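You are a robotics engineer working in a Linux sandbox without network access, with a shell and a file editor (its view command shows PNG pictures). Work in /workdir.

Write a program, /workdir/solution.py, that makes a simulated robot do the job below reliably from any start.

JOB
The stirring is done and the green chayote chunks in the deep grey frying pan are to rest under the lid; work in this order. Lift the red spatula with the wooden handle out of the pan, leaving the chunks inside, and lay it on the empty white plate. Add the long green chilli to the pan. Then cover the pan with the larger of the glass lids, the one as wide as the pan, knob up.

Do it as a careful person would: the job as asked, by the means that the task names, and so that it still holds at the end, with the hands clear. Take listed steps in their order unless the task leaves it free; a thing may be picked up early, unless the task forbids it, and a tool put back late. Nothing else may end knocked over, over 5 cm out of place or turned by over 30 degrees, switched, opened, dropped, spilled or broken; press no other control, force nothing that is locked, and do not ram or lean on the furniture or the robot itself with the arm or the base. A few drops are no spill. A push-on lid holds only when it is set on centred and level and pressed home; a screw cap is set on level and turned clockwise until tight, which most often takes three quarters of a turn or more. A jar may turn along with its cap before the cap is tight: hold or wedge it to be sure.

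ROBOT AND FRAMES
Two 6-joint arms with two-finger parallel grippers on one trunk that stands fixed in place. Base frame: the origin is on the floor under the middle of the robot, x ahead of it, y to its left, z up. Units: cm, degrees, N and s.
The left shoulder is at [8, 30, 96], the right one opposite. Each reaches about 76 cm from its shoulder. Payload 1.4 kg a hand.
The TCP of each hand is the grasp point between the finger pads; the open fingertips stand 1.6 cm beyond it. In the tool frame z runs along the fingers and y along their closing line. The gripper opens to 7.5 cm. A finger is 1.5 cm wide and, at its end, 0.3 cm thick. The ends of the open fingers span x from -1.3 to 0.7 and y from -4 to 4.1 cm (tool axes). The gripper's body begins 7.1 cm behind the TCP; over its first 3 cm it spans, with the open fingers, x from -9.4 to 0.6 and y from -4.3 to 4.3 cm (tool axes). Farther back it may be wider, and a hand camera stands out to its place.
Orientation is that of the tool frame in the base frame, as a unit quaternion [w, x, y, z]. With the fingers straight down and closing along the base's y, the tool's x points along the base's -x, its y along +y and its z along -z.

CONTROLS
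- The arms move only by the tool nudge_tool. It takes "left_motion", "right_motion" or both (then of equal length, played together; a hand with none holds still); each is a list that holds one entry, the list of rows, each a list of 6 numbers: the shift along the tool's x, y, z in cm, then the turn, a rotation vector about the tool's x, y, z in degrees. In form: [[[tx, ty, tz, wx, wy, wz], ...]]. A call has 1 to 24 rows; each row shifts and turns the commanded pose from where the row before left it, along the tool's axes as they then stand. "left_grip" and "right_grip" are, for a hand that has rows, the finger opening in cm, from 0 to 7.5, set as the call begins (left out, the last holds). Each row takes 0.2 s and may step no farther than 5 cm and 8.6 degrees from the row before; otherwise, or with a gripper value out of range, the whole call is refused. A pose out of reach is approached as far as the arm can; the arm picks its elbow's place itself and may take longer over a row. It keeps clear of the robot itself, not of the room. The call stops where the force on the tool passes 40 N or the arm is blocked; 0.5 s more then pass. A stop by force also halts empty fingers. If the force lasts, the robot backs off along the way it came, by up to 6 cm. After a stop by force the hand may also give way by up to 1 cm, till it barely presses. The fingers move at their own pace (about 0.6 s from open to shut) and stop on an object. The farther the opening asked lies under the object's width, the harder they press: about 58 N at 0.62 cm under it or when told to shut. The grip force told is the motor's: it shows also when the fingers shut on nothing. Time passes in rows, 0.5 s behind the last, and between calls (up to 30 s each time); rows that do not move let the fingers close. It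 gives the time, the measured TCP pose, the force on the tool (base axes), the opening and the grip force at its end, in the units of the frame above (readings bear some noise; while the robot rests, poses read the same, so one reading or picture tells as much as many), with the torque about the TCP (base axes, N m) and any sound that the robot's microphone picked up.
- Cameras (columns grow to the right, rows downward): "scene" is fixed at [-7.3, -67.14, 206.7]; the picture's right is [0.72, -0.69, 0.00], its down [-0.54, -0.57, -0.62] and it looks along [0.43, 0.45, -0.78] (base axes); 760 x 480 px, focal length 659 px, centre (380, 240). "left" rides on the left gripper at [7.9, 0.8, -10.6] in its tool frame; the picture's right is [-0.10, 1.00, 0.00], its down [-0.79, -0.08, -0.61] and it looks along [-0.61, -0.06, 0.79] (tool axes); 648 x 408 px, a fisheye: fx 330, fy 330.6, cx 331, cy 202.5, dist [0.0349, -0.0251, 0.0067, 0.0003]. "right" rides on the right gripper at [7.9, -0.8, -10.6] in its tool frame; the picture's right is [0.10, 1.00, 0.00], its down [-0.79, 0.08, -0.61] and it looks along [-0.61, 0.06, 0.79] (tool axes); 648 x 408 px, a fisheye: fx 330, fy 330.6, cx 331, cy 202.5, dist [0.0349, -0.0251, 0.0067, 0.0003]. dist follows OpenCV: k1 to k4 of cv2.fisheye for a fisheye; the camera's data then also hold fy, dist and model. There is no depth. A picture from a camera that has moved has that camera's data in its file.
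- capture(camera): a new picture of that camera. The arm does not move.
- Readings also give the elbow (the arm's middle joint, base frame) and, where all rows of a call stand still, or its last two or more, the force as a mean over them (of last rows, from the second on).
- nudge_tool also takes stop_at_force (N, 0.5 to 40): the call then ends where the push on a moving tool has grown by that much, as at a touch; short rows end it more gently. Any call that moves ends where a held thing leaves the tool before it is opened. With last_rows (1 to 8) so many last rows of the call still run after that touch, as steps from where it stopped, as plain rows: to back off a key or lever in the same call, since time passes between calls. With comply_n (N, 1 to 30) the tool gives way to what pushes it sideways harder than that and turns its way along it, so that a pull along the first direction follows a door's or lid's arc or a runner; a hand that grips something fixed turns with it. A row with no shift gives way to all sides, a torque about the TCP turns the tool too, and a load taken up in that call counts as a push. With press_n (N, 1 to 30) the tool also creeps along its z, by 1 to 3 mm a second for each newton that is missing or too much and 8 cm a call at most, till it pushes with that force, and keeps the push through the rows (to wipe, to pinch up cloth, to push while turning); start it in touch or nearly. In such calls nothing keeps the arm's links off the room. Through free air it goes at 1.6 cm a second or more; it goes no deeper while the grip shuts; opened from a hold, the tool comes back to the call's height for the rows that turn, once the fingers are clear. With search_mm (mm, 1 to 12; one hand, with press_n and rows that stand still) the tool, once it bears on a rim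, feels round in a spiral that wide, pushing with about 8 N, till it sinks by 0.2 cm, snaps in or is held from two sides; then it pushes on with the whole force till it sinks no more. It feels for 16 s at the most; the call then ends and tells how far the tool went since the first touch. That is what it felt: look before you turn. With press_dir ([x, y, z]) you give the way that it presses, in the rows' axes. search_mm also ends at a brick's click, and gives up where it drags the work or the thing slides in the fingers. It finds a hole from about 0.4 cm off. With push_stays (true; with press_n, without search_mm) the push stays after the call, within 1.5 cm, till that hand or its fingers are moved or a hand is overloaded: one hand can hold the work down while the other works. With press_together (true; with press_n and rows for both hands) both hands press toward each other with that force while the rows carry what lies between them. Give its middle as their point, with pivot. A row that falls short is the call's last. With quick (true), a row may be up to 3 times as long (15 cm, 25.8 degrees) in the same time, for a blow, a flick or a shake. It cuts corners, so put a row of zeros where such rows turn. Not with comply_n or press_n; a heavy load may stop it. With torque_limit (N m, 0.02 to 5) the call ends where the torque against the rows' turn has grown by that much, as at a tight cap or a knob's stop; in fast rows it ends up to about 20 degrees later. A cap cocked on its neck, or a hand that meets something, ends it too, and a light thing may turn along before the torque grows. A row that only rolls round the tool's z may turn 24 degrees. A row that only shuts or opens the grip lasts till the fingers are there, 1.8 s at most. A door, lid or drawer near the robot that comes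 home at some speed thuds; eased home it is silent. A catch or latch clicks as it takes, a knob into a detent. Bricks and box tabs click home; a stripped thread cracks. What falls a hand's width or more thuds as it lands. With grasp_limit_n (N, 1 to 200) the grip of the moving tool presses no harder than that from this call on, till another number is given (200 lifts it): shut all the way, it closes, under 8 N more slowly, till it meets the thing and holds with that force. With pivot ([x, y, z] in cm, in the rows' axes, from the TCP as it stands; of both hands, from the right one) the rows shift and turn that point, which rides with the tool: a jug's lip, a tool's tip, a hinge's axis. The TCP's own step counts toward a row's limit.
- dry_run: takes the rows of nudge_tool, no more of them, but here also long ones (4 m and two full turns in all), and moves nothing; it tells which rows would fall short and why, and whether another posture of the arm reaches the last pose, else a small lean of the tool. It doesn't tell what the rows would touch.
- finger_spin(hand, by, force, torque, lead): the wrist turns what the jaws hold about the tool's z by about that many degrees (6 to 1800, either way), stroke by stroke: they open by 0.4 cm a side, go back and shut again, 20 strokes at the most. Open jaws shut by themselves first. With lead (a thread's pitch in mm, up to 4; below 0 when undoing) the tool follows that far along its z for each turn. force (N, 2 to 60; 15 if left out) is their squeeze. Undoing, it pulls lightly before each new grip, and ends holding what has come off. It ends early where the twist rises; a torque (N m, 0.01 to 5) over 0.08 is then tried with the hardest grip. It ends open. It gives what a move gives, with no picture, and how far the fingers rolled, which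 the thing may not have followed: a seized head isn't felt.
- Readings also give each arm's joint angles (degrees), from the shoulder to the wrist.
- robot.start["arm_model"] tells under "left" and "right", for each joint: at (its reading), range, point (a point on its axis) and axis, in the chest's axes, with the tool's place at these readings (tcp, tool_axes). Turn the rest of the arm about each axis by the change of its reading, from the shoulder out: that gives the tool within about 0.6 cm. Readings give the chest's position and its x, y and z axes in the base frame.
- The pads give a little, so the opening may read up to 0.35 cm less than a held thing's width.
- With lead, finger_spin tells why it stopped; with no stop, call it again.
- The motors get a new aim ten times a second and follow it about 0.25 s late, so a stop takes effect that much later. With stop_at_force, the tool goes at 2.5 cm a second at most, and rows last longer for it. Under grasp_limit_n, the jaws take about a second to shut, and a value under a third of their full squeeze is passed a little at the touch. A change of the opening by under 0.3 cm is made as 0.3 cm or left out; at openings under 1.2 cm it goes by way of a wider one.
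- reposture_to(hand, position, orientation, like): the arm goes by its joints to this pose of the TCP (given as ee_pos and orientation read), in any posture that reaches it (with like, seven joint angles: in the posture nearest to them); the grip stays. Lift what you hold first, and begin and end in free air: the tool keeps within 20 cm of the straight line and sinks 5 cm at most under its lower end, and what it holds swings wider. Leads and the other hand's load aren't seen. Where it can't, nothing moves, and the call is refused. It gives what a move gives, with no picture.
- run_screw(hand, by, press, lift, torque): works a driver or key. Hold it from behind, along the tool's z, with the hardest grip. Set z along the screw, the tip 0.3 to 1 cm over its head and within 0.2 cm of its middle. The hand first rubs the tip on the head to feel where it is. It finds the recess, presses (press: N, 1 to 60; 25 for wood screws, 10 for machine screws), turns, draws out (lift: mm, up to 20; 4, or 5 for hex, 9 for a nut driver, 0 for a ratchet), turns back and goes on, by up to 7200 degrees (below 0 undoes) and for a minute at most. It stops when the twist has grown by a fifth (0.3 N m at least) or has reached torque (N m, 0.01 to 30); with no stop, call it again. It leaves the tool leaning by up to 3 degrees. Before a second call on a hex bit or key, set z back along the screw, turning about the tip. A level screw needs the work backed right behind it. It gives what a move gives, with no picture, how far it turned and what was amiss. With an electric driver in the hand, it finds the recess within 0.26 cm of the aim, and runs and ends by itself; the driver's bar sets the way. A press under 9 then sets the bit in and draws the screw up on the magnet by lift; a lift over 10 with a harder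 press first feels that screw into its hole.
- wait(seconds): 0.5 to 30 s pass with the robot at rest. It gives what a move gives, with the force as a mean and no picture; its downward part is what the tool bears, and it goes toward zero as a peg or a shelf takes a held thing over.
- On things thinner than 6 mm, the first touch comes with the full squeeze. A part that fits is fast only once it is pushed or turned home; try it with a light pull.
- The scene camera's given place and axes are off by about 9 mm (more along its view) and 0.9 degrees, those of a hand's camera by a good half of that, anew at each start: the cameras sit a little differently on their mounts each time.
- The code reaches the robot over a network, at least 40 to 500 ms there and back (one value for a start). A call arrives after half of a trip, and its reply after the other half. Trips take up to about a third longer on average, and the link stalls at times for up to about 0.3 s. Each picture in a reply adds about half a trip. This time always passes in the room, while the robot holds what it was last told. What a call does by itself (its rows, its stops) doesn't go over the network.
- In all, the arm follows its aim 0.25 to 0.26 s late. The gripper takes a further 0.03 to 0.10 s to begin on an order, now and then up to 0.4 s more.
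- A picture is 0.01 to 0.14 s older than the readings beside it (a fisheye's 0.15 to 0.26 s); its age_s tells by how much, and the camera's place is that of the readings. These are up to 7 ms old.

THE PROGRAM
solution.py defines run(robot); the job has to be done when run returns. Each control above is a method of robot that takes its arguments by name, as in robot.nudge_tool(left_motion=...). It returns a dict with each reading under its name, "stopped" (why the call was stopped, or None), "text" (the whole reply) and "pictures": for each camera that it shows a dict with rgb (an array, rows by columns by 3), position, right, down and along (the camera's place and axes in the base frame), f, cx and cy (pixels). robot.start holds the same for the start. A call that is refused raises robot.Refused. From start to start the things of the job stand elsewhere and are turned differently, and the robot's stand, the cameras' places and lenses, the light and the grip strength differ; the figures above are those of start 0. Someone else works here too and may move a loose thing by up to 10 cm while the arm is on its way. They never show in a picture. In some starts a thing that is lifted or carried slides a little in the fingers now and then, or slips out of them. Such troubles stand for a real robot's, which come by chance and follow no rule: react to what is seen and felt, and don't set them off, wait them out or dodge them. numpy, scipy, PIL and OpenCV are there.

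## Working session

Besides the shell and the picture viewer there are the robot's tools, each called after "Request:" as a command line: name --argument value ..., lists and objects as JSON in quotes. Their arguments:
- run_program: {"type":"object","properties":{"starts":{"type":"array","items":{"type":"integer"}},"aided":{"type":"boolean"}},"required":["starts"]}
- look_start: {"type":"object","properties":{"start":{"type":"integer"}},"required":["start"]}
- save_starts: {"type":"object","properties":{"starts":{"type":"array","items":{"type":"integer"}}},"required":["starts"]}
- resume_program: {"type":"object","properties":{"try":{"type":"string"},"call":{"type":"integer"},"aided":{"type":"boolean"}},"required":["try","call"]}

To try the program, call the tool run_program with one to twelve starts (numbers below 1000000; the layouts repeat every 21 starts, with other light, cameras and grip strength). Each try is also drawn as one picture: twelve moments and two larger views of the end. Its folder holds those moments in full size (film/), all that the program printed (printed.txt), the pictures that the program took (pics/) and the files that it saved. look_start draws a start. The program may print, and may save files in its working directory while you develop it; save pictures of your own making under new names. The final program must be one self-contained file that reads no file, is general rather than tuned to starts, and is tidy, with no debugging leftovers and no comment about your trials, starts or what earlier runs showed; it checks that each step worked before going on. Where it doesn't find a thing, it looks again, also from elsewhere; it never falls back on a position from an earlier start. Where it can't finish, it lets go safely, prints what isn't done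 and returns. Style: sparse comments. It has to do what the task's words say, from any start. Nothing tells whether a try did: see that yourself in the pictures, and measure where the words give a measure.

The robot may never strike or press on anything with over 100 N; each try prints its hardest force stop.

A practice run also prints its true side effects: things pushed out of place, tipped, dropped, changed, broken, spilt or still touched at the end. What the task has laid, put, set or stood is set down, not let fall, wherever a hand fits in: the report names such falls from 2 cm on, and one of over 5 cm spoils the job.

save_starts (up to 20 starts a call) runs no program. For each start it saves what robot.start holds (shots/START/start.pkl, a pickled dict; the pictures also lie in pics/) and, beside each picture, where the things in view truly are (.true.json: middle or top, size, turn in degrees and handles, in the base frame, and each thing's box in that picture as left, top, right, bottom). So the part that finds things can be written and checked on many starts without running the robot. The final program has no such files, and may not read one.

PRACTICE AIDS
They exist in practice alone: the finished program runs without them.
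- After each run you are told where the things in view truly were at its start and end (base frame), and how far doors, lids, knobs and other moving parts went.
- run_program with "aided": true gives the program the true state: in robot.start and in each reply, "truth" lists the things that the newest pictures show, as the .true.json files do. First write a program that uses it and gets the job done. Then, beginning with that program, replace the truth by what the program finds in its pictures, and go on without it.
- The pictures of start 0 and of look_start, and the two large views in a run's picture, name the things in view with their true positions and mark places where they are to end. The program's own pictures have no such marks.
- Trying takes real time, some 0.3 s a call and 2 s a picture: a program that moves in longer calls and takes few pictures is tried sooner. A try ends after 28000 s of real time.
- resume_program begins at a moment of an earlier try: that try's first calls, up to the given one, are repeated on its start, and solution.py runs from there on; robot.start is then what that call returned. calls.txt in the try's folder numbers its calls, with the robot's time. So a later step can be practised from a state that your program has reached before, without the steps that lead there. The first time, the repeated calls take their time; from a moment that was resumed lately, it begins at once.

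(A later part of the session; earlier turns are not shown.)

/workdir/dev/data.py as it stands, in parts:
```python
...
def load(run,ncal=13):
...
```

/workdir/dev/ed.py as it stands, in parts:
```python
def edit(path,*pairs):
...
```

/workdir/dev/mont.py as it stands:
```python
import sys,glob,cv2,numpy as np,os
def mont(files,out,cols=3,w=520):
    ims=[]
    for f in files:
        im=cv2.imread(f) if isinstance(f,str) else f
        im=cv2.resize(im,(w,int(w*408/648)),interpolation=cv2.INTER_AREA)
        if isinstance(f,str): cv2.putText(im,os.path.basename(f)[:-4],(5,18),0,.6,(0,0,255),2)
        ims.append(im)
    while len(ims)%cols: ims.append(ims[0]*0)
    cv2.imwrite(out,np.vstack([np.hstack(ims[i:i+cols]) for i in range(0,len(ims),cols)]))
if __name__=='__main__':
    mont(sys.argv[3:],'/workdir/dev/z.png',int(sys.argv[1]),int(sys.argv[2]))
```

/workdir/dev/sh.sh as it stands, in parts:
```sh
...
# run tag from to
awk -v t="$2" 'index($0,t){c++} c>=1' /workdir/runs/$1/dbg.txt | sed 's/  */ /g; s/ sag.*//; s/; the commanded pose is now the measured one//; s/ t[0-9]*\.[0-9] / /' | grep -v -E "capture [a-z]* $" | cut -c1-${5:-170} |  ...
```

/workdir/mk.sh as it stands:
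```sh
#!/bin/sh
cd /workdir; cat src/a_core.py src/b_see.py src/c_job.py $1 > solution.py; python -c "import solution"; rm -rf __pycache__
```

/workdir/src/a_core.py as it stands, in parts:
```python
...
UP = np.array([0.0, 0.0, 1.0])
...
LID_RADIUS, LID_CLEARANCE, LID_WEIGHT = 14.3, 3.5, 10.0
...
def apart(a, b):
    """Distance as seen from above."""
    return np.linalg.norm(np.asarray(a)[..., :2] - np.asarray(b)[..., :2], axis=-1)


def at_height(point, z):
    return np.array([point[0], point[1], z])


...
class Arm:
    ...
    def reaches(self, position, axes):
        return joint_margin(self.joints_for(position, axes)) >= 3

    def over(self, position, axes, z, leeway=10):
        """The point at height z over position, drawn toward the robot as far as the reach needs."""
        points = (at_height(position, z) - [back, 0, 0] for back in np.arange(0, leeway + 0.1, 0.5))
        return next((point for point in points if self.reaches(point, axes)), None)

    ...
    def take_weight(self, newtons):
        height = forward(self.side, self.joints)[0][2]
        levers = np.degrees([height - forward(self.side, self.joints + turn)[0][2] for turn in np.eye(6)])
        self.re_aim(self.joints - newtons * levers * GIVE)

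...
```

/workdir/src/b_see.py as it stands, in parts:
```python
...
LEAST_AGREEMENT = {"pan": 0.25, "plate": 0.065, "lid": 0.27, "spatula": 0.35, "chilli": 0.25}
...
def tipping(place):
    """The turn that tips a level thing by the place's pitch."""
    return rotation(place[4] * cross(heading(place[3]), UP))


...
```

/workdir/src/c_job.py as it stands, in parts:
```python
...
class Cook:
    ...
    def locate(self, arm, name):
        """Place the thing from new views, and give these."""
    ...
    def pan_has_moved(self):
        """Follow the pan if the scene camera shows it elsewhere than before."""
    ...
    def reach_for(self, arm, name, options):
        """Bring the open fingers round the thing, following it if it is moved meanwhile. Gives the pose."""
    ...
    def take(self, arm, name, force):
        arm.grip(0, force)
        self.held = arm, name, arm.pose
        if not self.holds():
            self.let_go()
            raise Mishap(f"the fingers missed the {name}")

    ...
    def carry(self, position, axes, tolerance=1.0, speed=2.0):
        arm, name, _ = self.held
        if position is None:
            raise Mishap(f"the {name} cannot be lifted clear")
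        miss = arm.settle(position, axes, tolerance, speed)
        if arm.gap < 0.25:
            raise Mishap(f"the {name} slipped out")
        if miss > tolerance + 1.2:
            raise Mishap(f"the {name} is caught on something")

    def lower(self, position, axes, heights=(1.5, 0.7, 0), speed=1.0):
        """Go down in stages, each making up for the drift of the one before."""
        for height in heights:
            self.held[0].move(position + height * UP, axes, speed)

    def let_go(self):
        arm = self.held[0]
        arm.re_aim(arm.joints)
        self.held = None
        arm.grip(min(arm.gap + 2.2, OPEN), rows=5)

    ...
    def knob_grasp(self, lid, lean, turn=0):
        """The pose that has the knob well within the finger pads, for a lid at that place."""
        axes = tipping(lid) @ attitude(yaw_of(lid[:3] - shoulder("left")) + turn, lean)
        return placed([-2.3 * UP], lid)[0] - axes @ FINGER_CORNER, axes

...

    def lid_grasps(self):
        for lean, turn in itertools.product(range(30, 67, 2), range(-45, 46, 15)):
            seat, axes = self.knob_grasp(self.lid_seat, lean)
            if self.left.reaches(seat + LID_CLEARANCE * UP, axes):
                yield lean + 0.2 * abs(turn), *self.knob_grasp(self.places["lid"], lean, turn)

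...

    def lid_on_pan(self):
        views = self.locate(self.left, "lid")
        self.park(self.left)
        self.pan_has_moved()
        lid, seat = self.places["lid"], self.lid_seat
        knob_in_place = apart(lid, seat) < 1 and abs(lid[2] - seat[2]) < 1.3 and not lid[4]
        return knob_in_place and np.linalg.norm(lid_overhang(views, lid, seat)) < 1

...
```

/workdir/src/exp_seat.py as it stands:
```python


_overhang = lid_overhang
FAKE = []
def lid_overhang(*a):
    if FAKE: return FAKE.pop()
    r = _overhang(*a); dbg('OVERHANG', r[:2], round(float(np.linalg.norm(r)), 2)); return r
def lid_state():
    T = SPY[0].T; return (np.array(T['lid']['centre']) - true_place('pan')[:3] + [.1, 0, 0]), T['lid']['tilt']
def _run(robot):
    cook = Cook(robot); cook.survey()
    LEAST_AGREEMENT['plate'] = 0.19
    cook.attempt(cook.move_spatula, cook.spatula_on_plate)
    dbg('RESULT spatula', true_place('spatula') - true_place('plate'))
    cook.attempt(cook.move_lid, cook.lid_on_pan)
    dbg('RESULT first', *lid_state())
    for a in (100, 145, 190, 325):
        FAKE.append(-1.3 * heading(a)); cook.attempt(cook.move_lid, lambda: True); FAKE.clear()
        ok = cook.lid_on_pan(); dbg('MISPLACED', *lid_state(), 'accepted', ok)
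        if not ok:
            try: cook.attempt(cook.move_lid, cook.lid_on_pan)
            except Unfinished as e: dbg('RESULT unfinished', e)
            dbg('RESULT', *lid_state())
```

```bash
cd /workdir && ./mk.sh; for d in $(ls -d runs/* | tail -2); do echo "== $d"; grep -E "^(RESULT|MISPLACED|OVERHANG|PAN_HAS_MOVED True|FIND plate|FIND pan|> move_lid)" $d/dbg.txt | sed 's/  */ /g; s/\[[^]]*\] score/score/; s/ 0\. 0\. *\]/]/; s/> move_lid/M/; s/OVERHANG/O/; s/FIND //' | tr '\n' ';' | sed 's/\(RESULT[^;]*\);/\1\n/g'; done
```

```text
== runs/039_start441358
pan lllllllrrrrrrr score 0.46 err [ 0.01 -0.26 0.18 1. 0. ];plate lllllllrrrrrrr score 0.18 err [ 0.39 -0.33 0.18];plate rrr score 0.26 err [ 0.2 -0.39 0.18];plate r score 0.03 err [1.39 7.36 0.18];plate rrr score 0.14 err [ 0.14 -0.45 0.18];RESULT spatula [ -0. -0.11 2.6 -29.83 0. ]
M;O [ 0.11 -0.07] 0.13;RESULT first [ 0.1 -0.11 11.2 ] 0
M;O [0.13 0.23] 0.26;MISPLACED [-0.2 0.89 11.6 ] 6 accepted True;M;MISPLACED [-1.31 1.26 11.7 ] 11 accepted False;M;O [-1.77 2.11] 2.75;O [ 0.23 -0.13] 0.26;RESULT [ 0.19 -0.14 11.2 ] 0
M;O [-1.48 -0.54] 1.58;MISPLACED [-0.81 -0.44 11.6 ] 6 accepted False;M;O [-1.55 -0.27] 1.58;O [-0. -0.53] 0.53;RESULT [-0.11 -0.34 11.6 ] 2
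M;MISPLACED [ 0.79 -0.84 11.7 ] 4 accepted False;M;O [ 1.21 -1.01] 1.58;O [-0.78 0.14] 0.79;RESULT [-0.71 -0.04 11.6 ] 3
== runs/039_start554433
pan lllllllrrrrrrr score 0.47 err [ 0.25 -0.2 0.06 1. 0. ];plate lllllllrrrrrrr score 0.14 err [0.04 0.02 0.06];plate rrr score 0.16 err [ 0.41 -0.85 0.06];plate s score 0.27 err [-0.9 -0.54 0.06];plate rrr score 0.16 err [ 0.41 -0.85 0.06];plate r score 0.05 err [ 0.41 -0.98 0.06];plate rrr score 0.15 err [ 0.47 -0.66 0.06];RESULT spatula [-0.33 0.36 2.6 24.5 0. ]
M;O [-0.17 0.2 ] 0.26;RESULT first [-0.2 0.29 11.7 ] 2
M;O [-0.63 1.73] 1.84;MISPLACED [-0.4 1.19 11.6 ] 7 accepted False;M;O [-0.63 1.73] 1.84;O [-0.09 -0.25] 0.26;RESULT [-0.11 -0.14 11.6 ] 2
M;O [-1.59 0.92] 1.84;MISPLACED [-1.01 0.56 11.6 ] 7 accepted False;M;O [0. 0.] 0.0;O [-1.85 0.67] 1.97;M;O [-1.82 1.05] 2.1;O [-0.78 0.14] 0.79;RESULT [-0.51 0.06 11.6 ] 4
M;O [ 0.23 -0.13] 0.26;MISPLACED [ 0.09 -0.14 11.2 ] 0 accepted True;M;M;O [ 0. -0.13] 0.13;O [-0.23 0.13] 0.26;MISPLACED [-0.31 0.06 11.6 ] 2 accepted True;
```

```bash
cd /workdir && grep -B14 -A8 -m1 "passed its limit" runs/039_start554433/dbg.txt | sed 's/  */ /g; s/; the commanded pose is now the measured one//; s/ sag.*//' | grep -v -E "capture [a-z]* $" | cut -c1-260; echo; grep -h "^FIND lid lll " runs/03[4689]_*/dbg.txt | sed 's/  */ /g; s/\[ /[/g' | python3 -c "
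import sys,re,numpy as np
A=[]
for l in sys.stdin:
    v=[float(x) for x in re.findall(r'-?\d+\.\d*',l)]; A.append(v)
    if np.linalg.norm(v[6:9])>1.0 or v[5]<.3: print(l,end='')
A=np.array(A); print(len(A),np.median(A[:,6:9],0),A[:,6:9].std(0))"
```

```text
> take lid
 #421 t758.5 l7 [52.84, 5.95, 105.09] F [-1 0 -1] g 4.45 50 
 #422 t760.5 l7 [53.1, 5.98, 105.27] F [-2 -1 -2] g 4.45 50 | lid [53.2, 6.9, 101.2] y-128 t0 z97.5
 #423 t761.9 l4 [53.07, 5.91, 106.86] F [ -9 4 -13] g 4.45 50 | lid [53.1, 6.9, 102.8] y-128 t1 z98.9
CARRY [ 0.37 0. -0.16]
 #424 t763.1 l3 [52.48, 5.95, 108.81] F [ -8 4 -12] g 4.45 50 | lid [52.4, 7.2, 104.3] y-128 t1 z100.4
CARRY [0.32 0.03 0.43]
 #425 t764.1 l2 [51.99, 5.17, 107.31] F [14 -8 2] g 4.45 50 | lid [52.0, 6.5, 103.0] y-128 t2 z98.7
 #426 t764.9 l1 [51.85, 5.18, 107.89] F [ -1 2 -10] g 4.45 49 | lid [51.9, 6.5, 103.7] y-128 t1 z99.6
CARRY [ 0.11 0.05 -0.45]
PAN_HAS_MOVED False [53.25 6.81 90.06 36. 0. ]
> lower
 #428 t770.5 l24 [52.09, 5.31, 109.24] F [-4 2 -7] g 4.45 50 | lid [51.8, 6.5, 104.8] y-128 t0 z101.0
 #429 t776.2 l24 [52.19, 5.25, 105.8] F [ 0 0 -4] g 4.42 50 stops so far: 1, the hardest at 40 N stopped in row 24 (left hand): the force on the tool passed its limit at 40 N (the readings are from after the stop) | lid [51.4, 6.7, 101.7] y-128 t4 z96.6
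EXC lower Mishap('stopped in row 24 (left hand): the force on the tool passed its limit at 40 N (the readings are from after the stop)')
EXC move_lid Mishap('stopped in row 24 (left hand): the force on the tool passed its limit at 40 N (the readings are from after the stop)')
> recover
> lower
 #430 t777.7 l4 [51.1, 6.79, 102.83] F [ 14 -10 1] g 4.42 50 stops so far: 1, the hardest at 40 N | lid [52.4, 7.0, 103.0] y-128 t2 z98.7
 #431 t779.1 l4 [52.69, 6.17, 105.53] F [ 7 -5 0] g 4.42 50 stops so far: 1, the hardest at 40 N | lid [52.7, 7.0, 101.7] y-128 t2 z97.2
 #432 t780.0 l2 [52.69, 6.07, 105.71] F [13 -6 3] g 4.42 50 stops so far: 1, the hardest at 40 N 
> let_go

FIND lid lll [46.64 2.79 104.75 0. 0. ] score 0.28 err [0.04 -0.21 0.25 0. -9. ]
FIND lid lll [46.72 2.85 104.75 0. 0. ] score 0.27 err [0.12 -0.25 0.25 0. -9. ]
FIND lid lll [47.21 2.72 104.32 0. 0. ] score 0.27 err [0.11 -0.18 -0.08 0. -8. ]
FIND lid lll [54.38 7.4 104.31 0. 0. ] score 0.5 err [0.98 -0.2 -0.09 0. -4. ]
FIND lid lll [47.19 2.74 104.33 0. 0. ] score 0.25 err [0.19 -0.16 -0.17 0. -11. ]
FIND lid lll [47.34 2.63 104.11 0. 0. ] score 0.25 err [0.34 -0.27 -0.39 0. -11. ]
208 [ 0.41 -0.09  0.16] [0.2248998  0.1317741  0.21934574]
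```

```bash
cd /workdir && cat > /tmp/a.py <<'E'
import sys; sys.path.insert(0,'/workdir/dev')
from data import *
log=pickle.load(open('/workdir/runs/039_start554433/log.pkl','rb'))
for n in range(419,436):
    name,kw,r=log[n]
    if name!='nudge_tool': continue
    rows=np.array(kw['left_motion'][0])
    print(n,len(rows),'sum',rows.sum(0),r['left_joint angles'],r['left_contact_force'],[l[:110] for l in r['text'].split('\n') if 'joints allow' in l])
    if n in (428,429): print(rows[[0,1,2,5,12,20,23]])
E
python3 /tmp/a.py; grep -B22 -m1 "#421 " runs/039_start554433/dbg.txt | grep -E "CHOOSE|FIND" | sed 's/  */ /g'; grep -h -A1 "^> lower" runs/0[13]*/dbg.txt | grep -o " l[0-9]* " | sort | uniq -c | tr '\n' ';'
```

```text
420 4 sum [ 0.71  0.08  2.64  0.21 -1.46  0.14] [27.2, 33.9, 0.0, 50.4, 55.6, 90.3, 2.6] [9.0, -5.3, 5.0] ["left joints allow a turn about the tool's z of: [120.0, -120.0]"]
421 7 sum [0. 0. 0. 0. 0. 0.] [27.1, 33.9, 0.0, 50.5, 55.4, 90.5, 2.4] [-1.1, 0.2, -1.4] ["left joints allow a turn about the tool's z of: [120.0, -120.0]"]
422 7 sum [-3.62  0.17 -1.2   0.1  -7.35 -0.2 ] [27.0, 34.6, 0.0, 49.0, 56.1, 90.5, 2.3] [-2.5, -0.9, -1.5] ["left joints allow a turn about the tool's z of: [120.0, -110.0]"]
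423 4 sum [-1.18 -0.15 -1.42 -0.02  0.76  0.32] [27.1, 38.3, 0.0, 38.6, 63.3, 90.6, 2.3] [-8.6, 4.5, -13.1] ["left joints allow a turn about the tool's z of: [120.0, -110.0]"]
424 3 sum [-0.47 -0.35 -1.5   0.04  0.16  0.09] [27.4, 40.3, 0.0, 30.0, 69.3, 90.7, 2.3] [-7.8, 4.5, -11.7] ["left joints allow a turn about the tool's z of: [120.0, -110.0]"]
425 2 sum [ 0.37 -1.01  0.06  0.12  0.48 -0.16] [28.5, 39.9, 0.0, 33.9, 67.8, 91.2, 3.1] [14.3, -7.6, 2.1] ["left joints allow a turn about the tool's z of: [120.0, -110.0]"]
426 1 sum [-0.33 -0.1  -0.57 -0.06 -0.65 -0.13] [28.5, 39.4, 0.0, 33.5, 68.1, 91.1, 3.1] [-1.0, 1.9, -9.7] ["left joints allow a turn about the tool's z of: [120.0, -110.0]"]
428 24 sum [-0.14  0.14  0.27 -0.06 -0.04  0.01] [28.3, 41.8, 0.0, 26.1, 71.7, 91.1, 3.1] [-3.6, 1.6, -7.4] ["left joints allow a turn about the tool's z of: [120.0, -110.0]"]
[[-0.    0.    0.   -0.   -0.    0.  ]
 [-0.01  0.01  0.01 -0.   -0.    0.  ]
 [-0.01  0.01  0.01 -0.   -0.    0.  ]
 [-0.01  0.01  0.01 -0.   -0.    0.  ]
 [-0.01  0.01  0.01 -0.   -0.    0.  ]
 [-0.01  0.01  0.01 -0.   -0.    0.  ]
 [-0.01  0.01  0.01 -0.   -0.    0.  ]]
429 24 sum [-0.14  0.14  0.28 -0.06 -0.05  0.01] [28.1, 46.1, 0.0, 24.8, 74.1, 90.7, 3.3] [-0.4, -0.5, -3.7] ["left joints allow a turn about the tool's z of: [120.0, -110.0]"]
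[[-0.01  0.01  0.01 -0.   -0.    0.  ]
 [-0.01  0.01  0.01 -0.   -0.    0.  ]
 [-0.01  0.01  0.01 -0.   -0.    0.  ]
 [-0.01  0.01  0.01 -0.   -0.    0.  ]
 [-0.01  0.01  0.01 -0.   -0.    0.  ]
 [-0.01  0.01  0.01 -0.   -0.    0.  ]
 [-0.01  0.01  0.01 -0.   -0.    0.  ]]
430 4 sum [-0.7   0.89 -0.49 -0.26 -5.26  0.04] [27.3, 37.6, 0.0, 46.1, 64.5, 90.7, 2.3] [14.4, -9.8, 0.9] ["left joints allow a turn about the tool's z of: [120.0, -120.0]"]
431 4 sum [-1.86 -0.05 -0.56  0.22 -5.08 -0.26] [27.2, 34.7, 0.0, 47.7, 58.0, 91.0, 1.9] [7.3, -5.4, 0.4] ["left joints allow a turn about the tool's z of: [120.0, -110.0]"]
432 2 sum [ 0.25 -0.07  0.48  0.23 -0.44 -0.34] [27.4, 32.7, 0.0, 51.4, 54.9, 91.2, 2.0] [12.7, -6.3, 3.0] ["left joints allow a turn about the tool's z of: [120.0, -110.0]"]
433 5 sum [ 2.36  0.18  0.52 -0.77  4.63  1.21] [27.5, 31.7, 0.0, 53.6, 53.4, 91.6, 1.7] [-2.3, 0.6, -5.6] ["left joints allow a turn about the tool's z of: [120.0, -120.0]"]
434 5 sum [0. 0. 0. 0. 0. 0.] [27.5, 31.6, 0.0, 53.6, 53.4, 91.5, 1.7] [0.7, -1.2, -2.1] ["left joints allow a turn about the tool's z of: [120.0, -120.0]"]
435 4 sum [-2.26 -0.01 -2.88 -0.16 -0.1   0.17] [27.4, 35.9, 0.0, 35.8, 66.0, 91.5, 1.7] [-8.2, 3.0, -6.7] ["left joints allow a turn about the tool's z of: [120.0, -120.0]"]
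FIND lid lll [ 53.68 6.78 104.2 0. 0. ] score 0.55 err [ 0.68 -0.12 0.2 0. 0. ]
CHOOSE lid [ 53.4 6.92 103.62] ylr [-26. 34. 0.] [27. 35. 49. 57. 91. 2.]
     16  l1 ;      3  l11 ;      5  l12 ;     17  l2 ;      3  l24 ;     44  l3 ;     37  l4 ;     73  l5 ;     30  l6 ;     16  l7 ;      3  l8 ;
```

```bash
cd /workdir && cat > /tmp/e.py <<'E'
import sys; sys.path.insert(0,'/workdir/dev')
from ed import edit
edit('c_job.py',('    def lid_grasps','    def lid_on_pan'),'''    def lid_grasps(self, beyond):
        for lean, turn in itertools.product(range(30, 67, 2), range(-45, 46, 15)):
            seat, axes = self.knob_grasp(self.lid_seat, lean)
            if self.left.reaches(seat + beyond + LID_CLEARANCE * UP, axes):
                yield lean + 0.2 * abs(turn), *self.knob_grasp(self.places["lid"], lean, turn)

    def move_lid(self):
        arm = self.left
        views, lid, beyond = self.locate(arm, "lid"), self.places["lid"], np.zeros(3)
        if apart(lid, self.lid_seat) < 2 and not lid[4]:
            # Askew on the pan, the lid is put right by its edge, which is farther off than its knob.
            beyond = at_height(lid - self.lid_seat, 0) - lid_overhang(views, lid, self.lid_seat)
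        position, grasp = self.reach_for(arm, "lid", lambda: self.lid_grasps(beyond))
        axes = tipping(self.places["lid"]).T @ grasp
        lean = np.degrees(np.arccos(-axes[2, 2]))
        self.take(arm, "lid", 200)
        arm.take_weight(LID_WEIGHT)
        height = self.knob_grasp(self.lid_seat, lean)[0][2] + LID_CLEARANCE
        self.carry(position + 2 * UP, grasp, 1.5, 0.8)
        self.carry(arm.over(position, axes, height), axes, 0.7, 1.2)
        for _ in range(3):
            position, axes = self.knob_grasp(self.lid_seat, lean)
            self.carry(arm.over(position + beyond, axes, height, leeway=0.5), axes)
            if not self.pan_has_moved():
                break
        self.lower(position + beyond, axes, (2.6, 1.9, 1.3, 0.8, 0), 0.25)
        self.let_go()
        self.places["lid"] = self.lid_seat

''','f"the {name} cannot be lifted clear"','f"the way with the {name} is out of reach"')
edit('exp_seat.py',"    LEAST_AGREEMENT['plate'] = 0.19\n","","(100, 145, 190, 325)","(325, 145, 235)")
E
python3 /tmp/e.py && ./mk.sh "src/z_dev.py src/exp_seat.py"
```

```text
(no output)
```

Request:
run_program --starts '[554433,176424]' --aided true

```text
start 554433: the program ran to its end; ended at 807 s after 457 calls; force stops 0; side effects: none; picture: runs/040_start554433/film.png
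truly, at the start (base frame, cm): red silicone spatula middle [52.9, 10.3, 97.0], turned -90.0 degrees; side plate middle [58.4, -36.4, 91.0], turned 90.0 degrees; chilli middle [50.0, -12.0, 91.1], turned 0.0 degrees; deep frying pan middle [60.7, 12.4, 95.1], turned 35.0 degrees; glass pan lid middle [54.0, 40.0, 93.7], turned -90.0 degrees; chayote chunk middle [48.0, 16.4, 92.1], turned 172.0 degrees; chayote chunk middle [46.9, 14.1, 92.3], turned 171.0 degrees; chayote chunk middle [45.5, 11.8, 91.9], turned 171.0 degrees; chayote chunk middle [44.1, 9.9, 92.1], turned 172.0 degrees; chayote chunk middle [52.1, 17.9, 92.0], turned 171.0 degrees; chayote chunk middle [50.2, 15.1, 92.4], turned 171.0 degrees; chayote chunk middle [46.8, 9.7, 91.8], turned 171.0 degrees; chayote chunk middle [42.3, 6.4, 92.0], turned 174.0 degrees; chayote chunk middle [48.8, 11.1, 92.2], turned 171.0 degrees; chayote chunk middle [45.7, 7.8, 92.1], turned 174.0 degrees; chayote chunk middle [54.3, 16.9, 91.9], turned 172.0 degrees
truly, at the end (base frame, cm): red silicone spatula middle [61.0, -37.9, 92.3], turned 151.0 degrees; side plate middle [58.4, -36.4, 91.0], turned 90.0 degrees; chilli middle [49.7, -11.8, 91.1], turned -7.0 degrees; deep frying pan middle [60.8, 12.2, 95.1], turned 34.0 degrees; glass pan lid middle [52.6, 7.0, 101.6], turned -127.0 degrees; middle burner knob middle [72.7, -25.0, 91.7], turned to 0.0 degrees (shut 0.0, open 170.0); chayote chunk middle [48.1, 16.3, 92.0], turned 172.0 degrees; chayote chunk middle [47.0, 14.1, 92.2], turned 171.0 degrees; chayote chunk middle [45.6, 11.8, 91.8], turned 171.0 degrees; chayote chunk middle [42.8, 9.2, 91.9], turned 170.0 degrees; chayote chunk middle [44.2, 10.0, 92.1], turned 173.0 degrees; chayote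 chunk middle [54.3, -3.2, 91.9], turned 164.0 degrees; chayote chunk middle [51.5, -2.8, 92.2], turned 168.0 degrees; chayote chunk middle [52.3, 17.7, 91.8], turned 171.0 degrees; chayote chunk middle [50.3, 14.9, 92.3], turned 170.0 degrees; chayote chunk middle [46.9, -1.6, 92.1], turned 172.0 degrees
truly, parts that move: middle burner knob turns from 0 (shut) to 170 (open) degrees: 0 at the start, 0 to 0 on the way, 0 at the end; left burner knob turns from 0 (shut) to 170 (open) degrees: 0 at the start, 0 to 0 on the way, 0 at the end; right burner knob turns from 0 (shut) to 170 (open) degrees: 0 at the start, 0 to 0 on the way, 0 at the end; kitchen scale tare button slides from 0 (shut) to 2 (open) mm: -0 at the start, -0 to -0 on the way, -0 at the end
Trying again: stopped in row 13 (right hand): the held thing left the tool; the commanded pose is now the measured one

start 176424: the program ran to its end; ended at 980 s after 536 calls; force stops 0; side effects: none; picture: runs/040_start176424/film.png
truly, at the start (base frame, cm): red silicone spatula middle [57.9, 0.3, 97.0], turned -90.0 degrees; side plate middle [57.1, -40.2, 91.0], turned 37.0 degrees; chilli middle [55.0, -22.0, 91.1], turned 0.0 degrees; deep frying pan middle [65.7, 2.4, 95.1], turned 35.0 degrees; glass pan lid middle [59.0, 30.0, 93.7], turned -90.0 degrees; chayote chunk middle [51.9, -11.6, 92.1], turned 172.0 degrees; chayote chunk middle [48.2, -7.8, 92.4], turned 173.0 degrees; chayote chunk middle [54.0, -8.9, 91.7], turned 173.0 degrees; chayote chunk middle [53.3, -7.0, 91.7], turned 171.0 degrees; chayote chunk middle [50.8, -4.8, 91.7], turned 172.0 degrees; chayote chunk middle [53.0, 6.4, 92.1], turned 172.0 degrees; chayote chunk middle [47.3, -3.6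, 92.0], turned 174.0 degrees; chayote chunk middle [57.1, 7.9, 92.0], turned 171.0 degrees; chayote chunk middle [51.9, 4.1, 92.3], turned 171.0 degrees; chayote chunk middle [55.5, -5.4, 91.9], turned 171.0 degrees; chayote chunk middle [55.2, 5.1, 92.4], turned 171.0 degrees
truly, at the end (base frame, cm): red silicone spatula middle [60.2, -40.7, 92.6], turned 172.0 degrees; side plate middle [57.1, -40.2, 91.0], turned 37.0 degrees; chilli middle [55.0, -22.0, 91.1], turned 0.0 degrees; deep frying pan middle [65.9, 2.2, 95.1], turned 34.0 degrees; glass pan lid middle [58.2, -3.1, 101.5], turned -125.0 degrees; chayote chunk middle [51.9, -11.6, 92.1], turned 172.0 degrees; chayote chunk middle [56.7, -12.8, 92.1], turned 165.0 degrees; chayote chunk middle [59.4, -13.2, 91.9], turned 165.0 degrees; chayote chunk middle [50.6, -8.9, 91.7], turned 171.0 degrees; chayote chunk middle [62.0, -12.6, 92.3], turned 173.0 degrees; chayote chunk middle [54.1, -8.9, 91.7], turned 172.0 degrees; middle burner knob middle [77.7, -35.0, 91.7], turned to 0.0 degrees (shut 0.0, open 170.0); chayote chunk middle [56.8, -9.7, 91.7], turned 171.0 degrees; chayote chunk middle [48.4, -7.8, 92.4], turned 173.0 degrees; chayote chunk middle [59.6, -10.8, 91.9], turned 164.0 degrees; chayote chunk middle [63.0, -12.0, 92.3], turned 173.0 degrees
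truly, parts that move: middle burner knob turns from 0 (shut) to 170 (open) degrees: 0 at the start, 0 to 0 on the way, 0 at the end; left burner knob turns from 0 (shut) to 170 (open) degrees: 0 at the start, 0 to 0 on the way, 0 at the end; kitchen scale tare button slides from 0 (shut) to 2 (open) mm: -0 at the start, -0 to -0 on the way, -0 at the end
```

```bash
cd /workdir && ./mk.sh; for d in $(ls -d runs/* | tail -2); do echo "== $d"; grep -E "^(RESULT|MISPLACED|OVERHANG|PAN_HAS_MOVED True|> move_lid)" $d/dbg.txt | sed 's/  */ /g; s/\[[^]]*\] score/score/; s/ 0\. 0\. *\]/]/; s/> move_lid/M/; s/OVERHANG/O/; s/FIND //' | tr '\n' ';' | sed 's/\(RESULT[^;]*\);/\1\n/g'; done
```

```text
== runs/040_start176424
RESULT spatula [ 0.12 -0.11 2.6 -7.37 0. ]
M;O [-0.07 -0.11] 0.13;RESULT first [ 0.6 -0.51 11.7 ] 3
M;MISPLACED [ 1.8 -1.41 11.7 ] 8 accepted False;M;O [ 2.01 -1.69] 2.62;M;O [-1.37 0.79] 1.58;O [0.12 0.05] 0.13;RESULT [ 0.19 -0.24 11.3 ] 0
M;O [-1.25 0.72] 1.45;MISPLACED [-0.71 0.36 11.7 ] 4 accepted False;M;O [-1.14 0.66] 1.32;O [-0.05 0.12] 0.13;RESULT [ 0.19 -0.14 11.2 ] 0
M;O [-0.85 -1.01] 1.32;MISPLACED [-0.31 -0.94 11.6 ] 4 accepted False;M;O [-0.85 -1.01] 1.32;O [0. 0.13] 0.13;RESULT [ 0.29 -0.14 11.5 ] 1
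== runs/040_start554433
RESULT spatula [ -0.03 -0.06 2.19 -28.66 2.01]
M;O [0.14 0.37] 0.4;RESULT first [-0.1 0.29 11.7 ] 2
M;O [ 1.04 -0.18] 1.05;MISPLACED [ 0.6 -0.11 11.7 ] 2 accepted False;M;O [ 0.91 -0.16] 0.92;O [-0.26 -0.46] 0.53;RESULT [-0.41 -0.24 11.7 ] 2
M;O [-1.81 0.32] 1.84;MISPLACED [-1.31 0.36 11.6 ] 6 accepted False;M;O [-1.81 0.32] 1.84;O [0.39 0.07] 0.4;RESULT [ 0.19 -0.04 11.2 ] 0
M;O [-0.45 -1.24] 1.32;MISPLACED [-0.51 -0.94 11.6 ] 4 accepted False;M;O [-0.45 -1.24] 1.32;O [-0.2 -0.17] 0.26;RESULT [-0.31 0.06 11.6 ] 2
```

```bash
cd /workdir && ./mk.sh && cp solution.py dev/solution_v4.py && wc -l solution.py && awk 'length>120' solution.py | wc -l; grep -n -E "pickle|open\(|dbg|truth" solution.py; python3 -m pyflakes solution.py 2>&1 | head -3; python3 -c "print([21*(3001+1777*i)+i for i in range(21)])"
```

```text
1145 solution.py
0
python3.13: No module named pyflakes
[63021, 100339, 137657, 174975, 212293, 249611, 286929, 324247, 361565, 398883, 436201, 473519, 510837, 548155, 585473, 622791, 660109, 697427, 734745, 772063, 809381]
```

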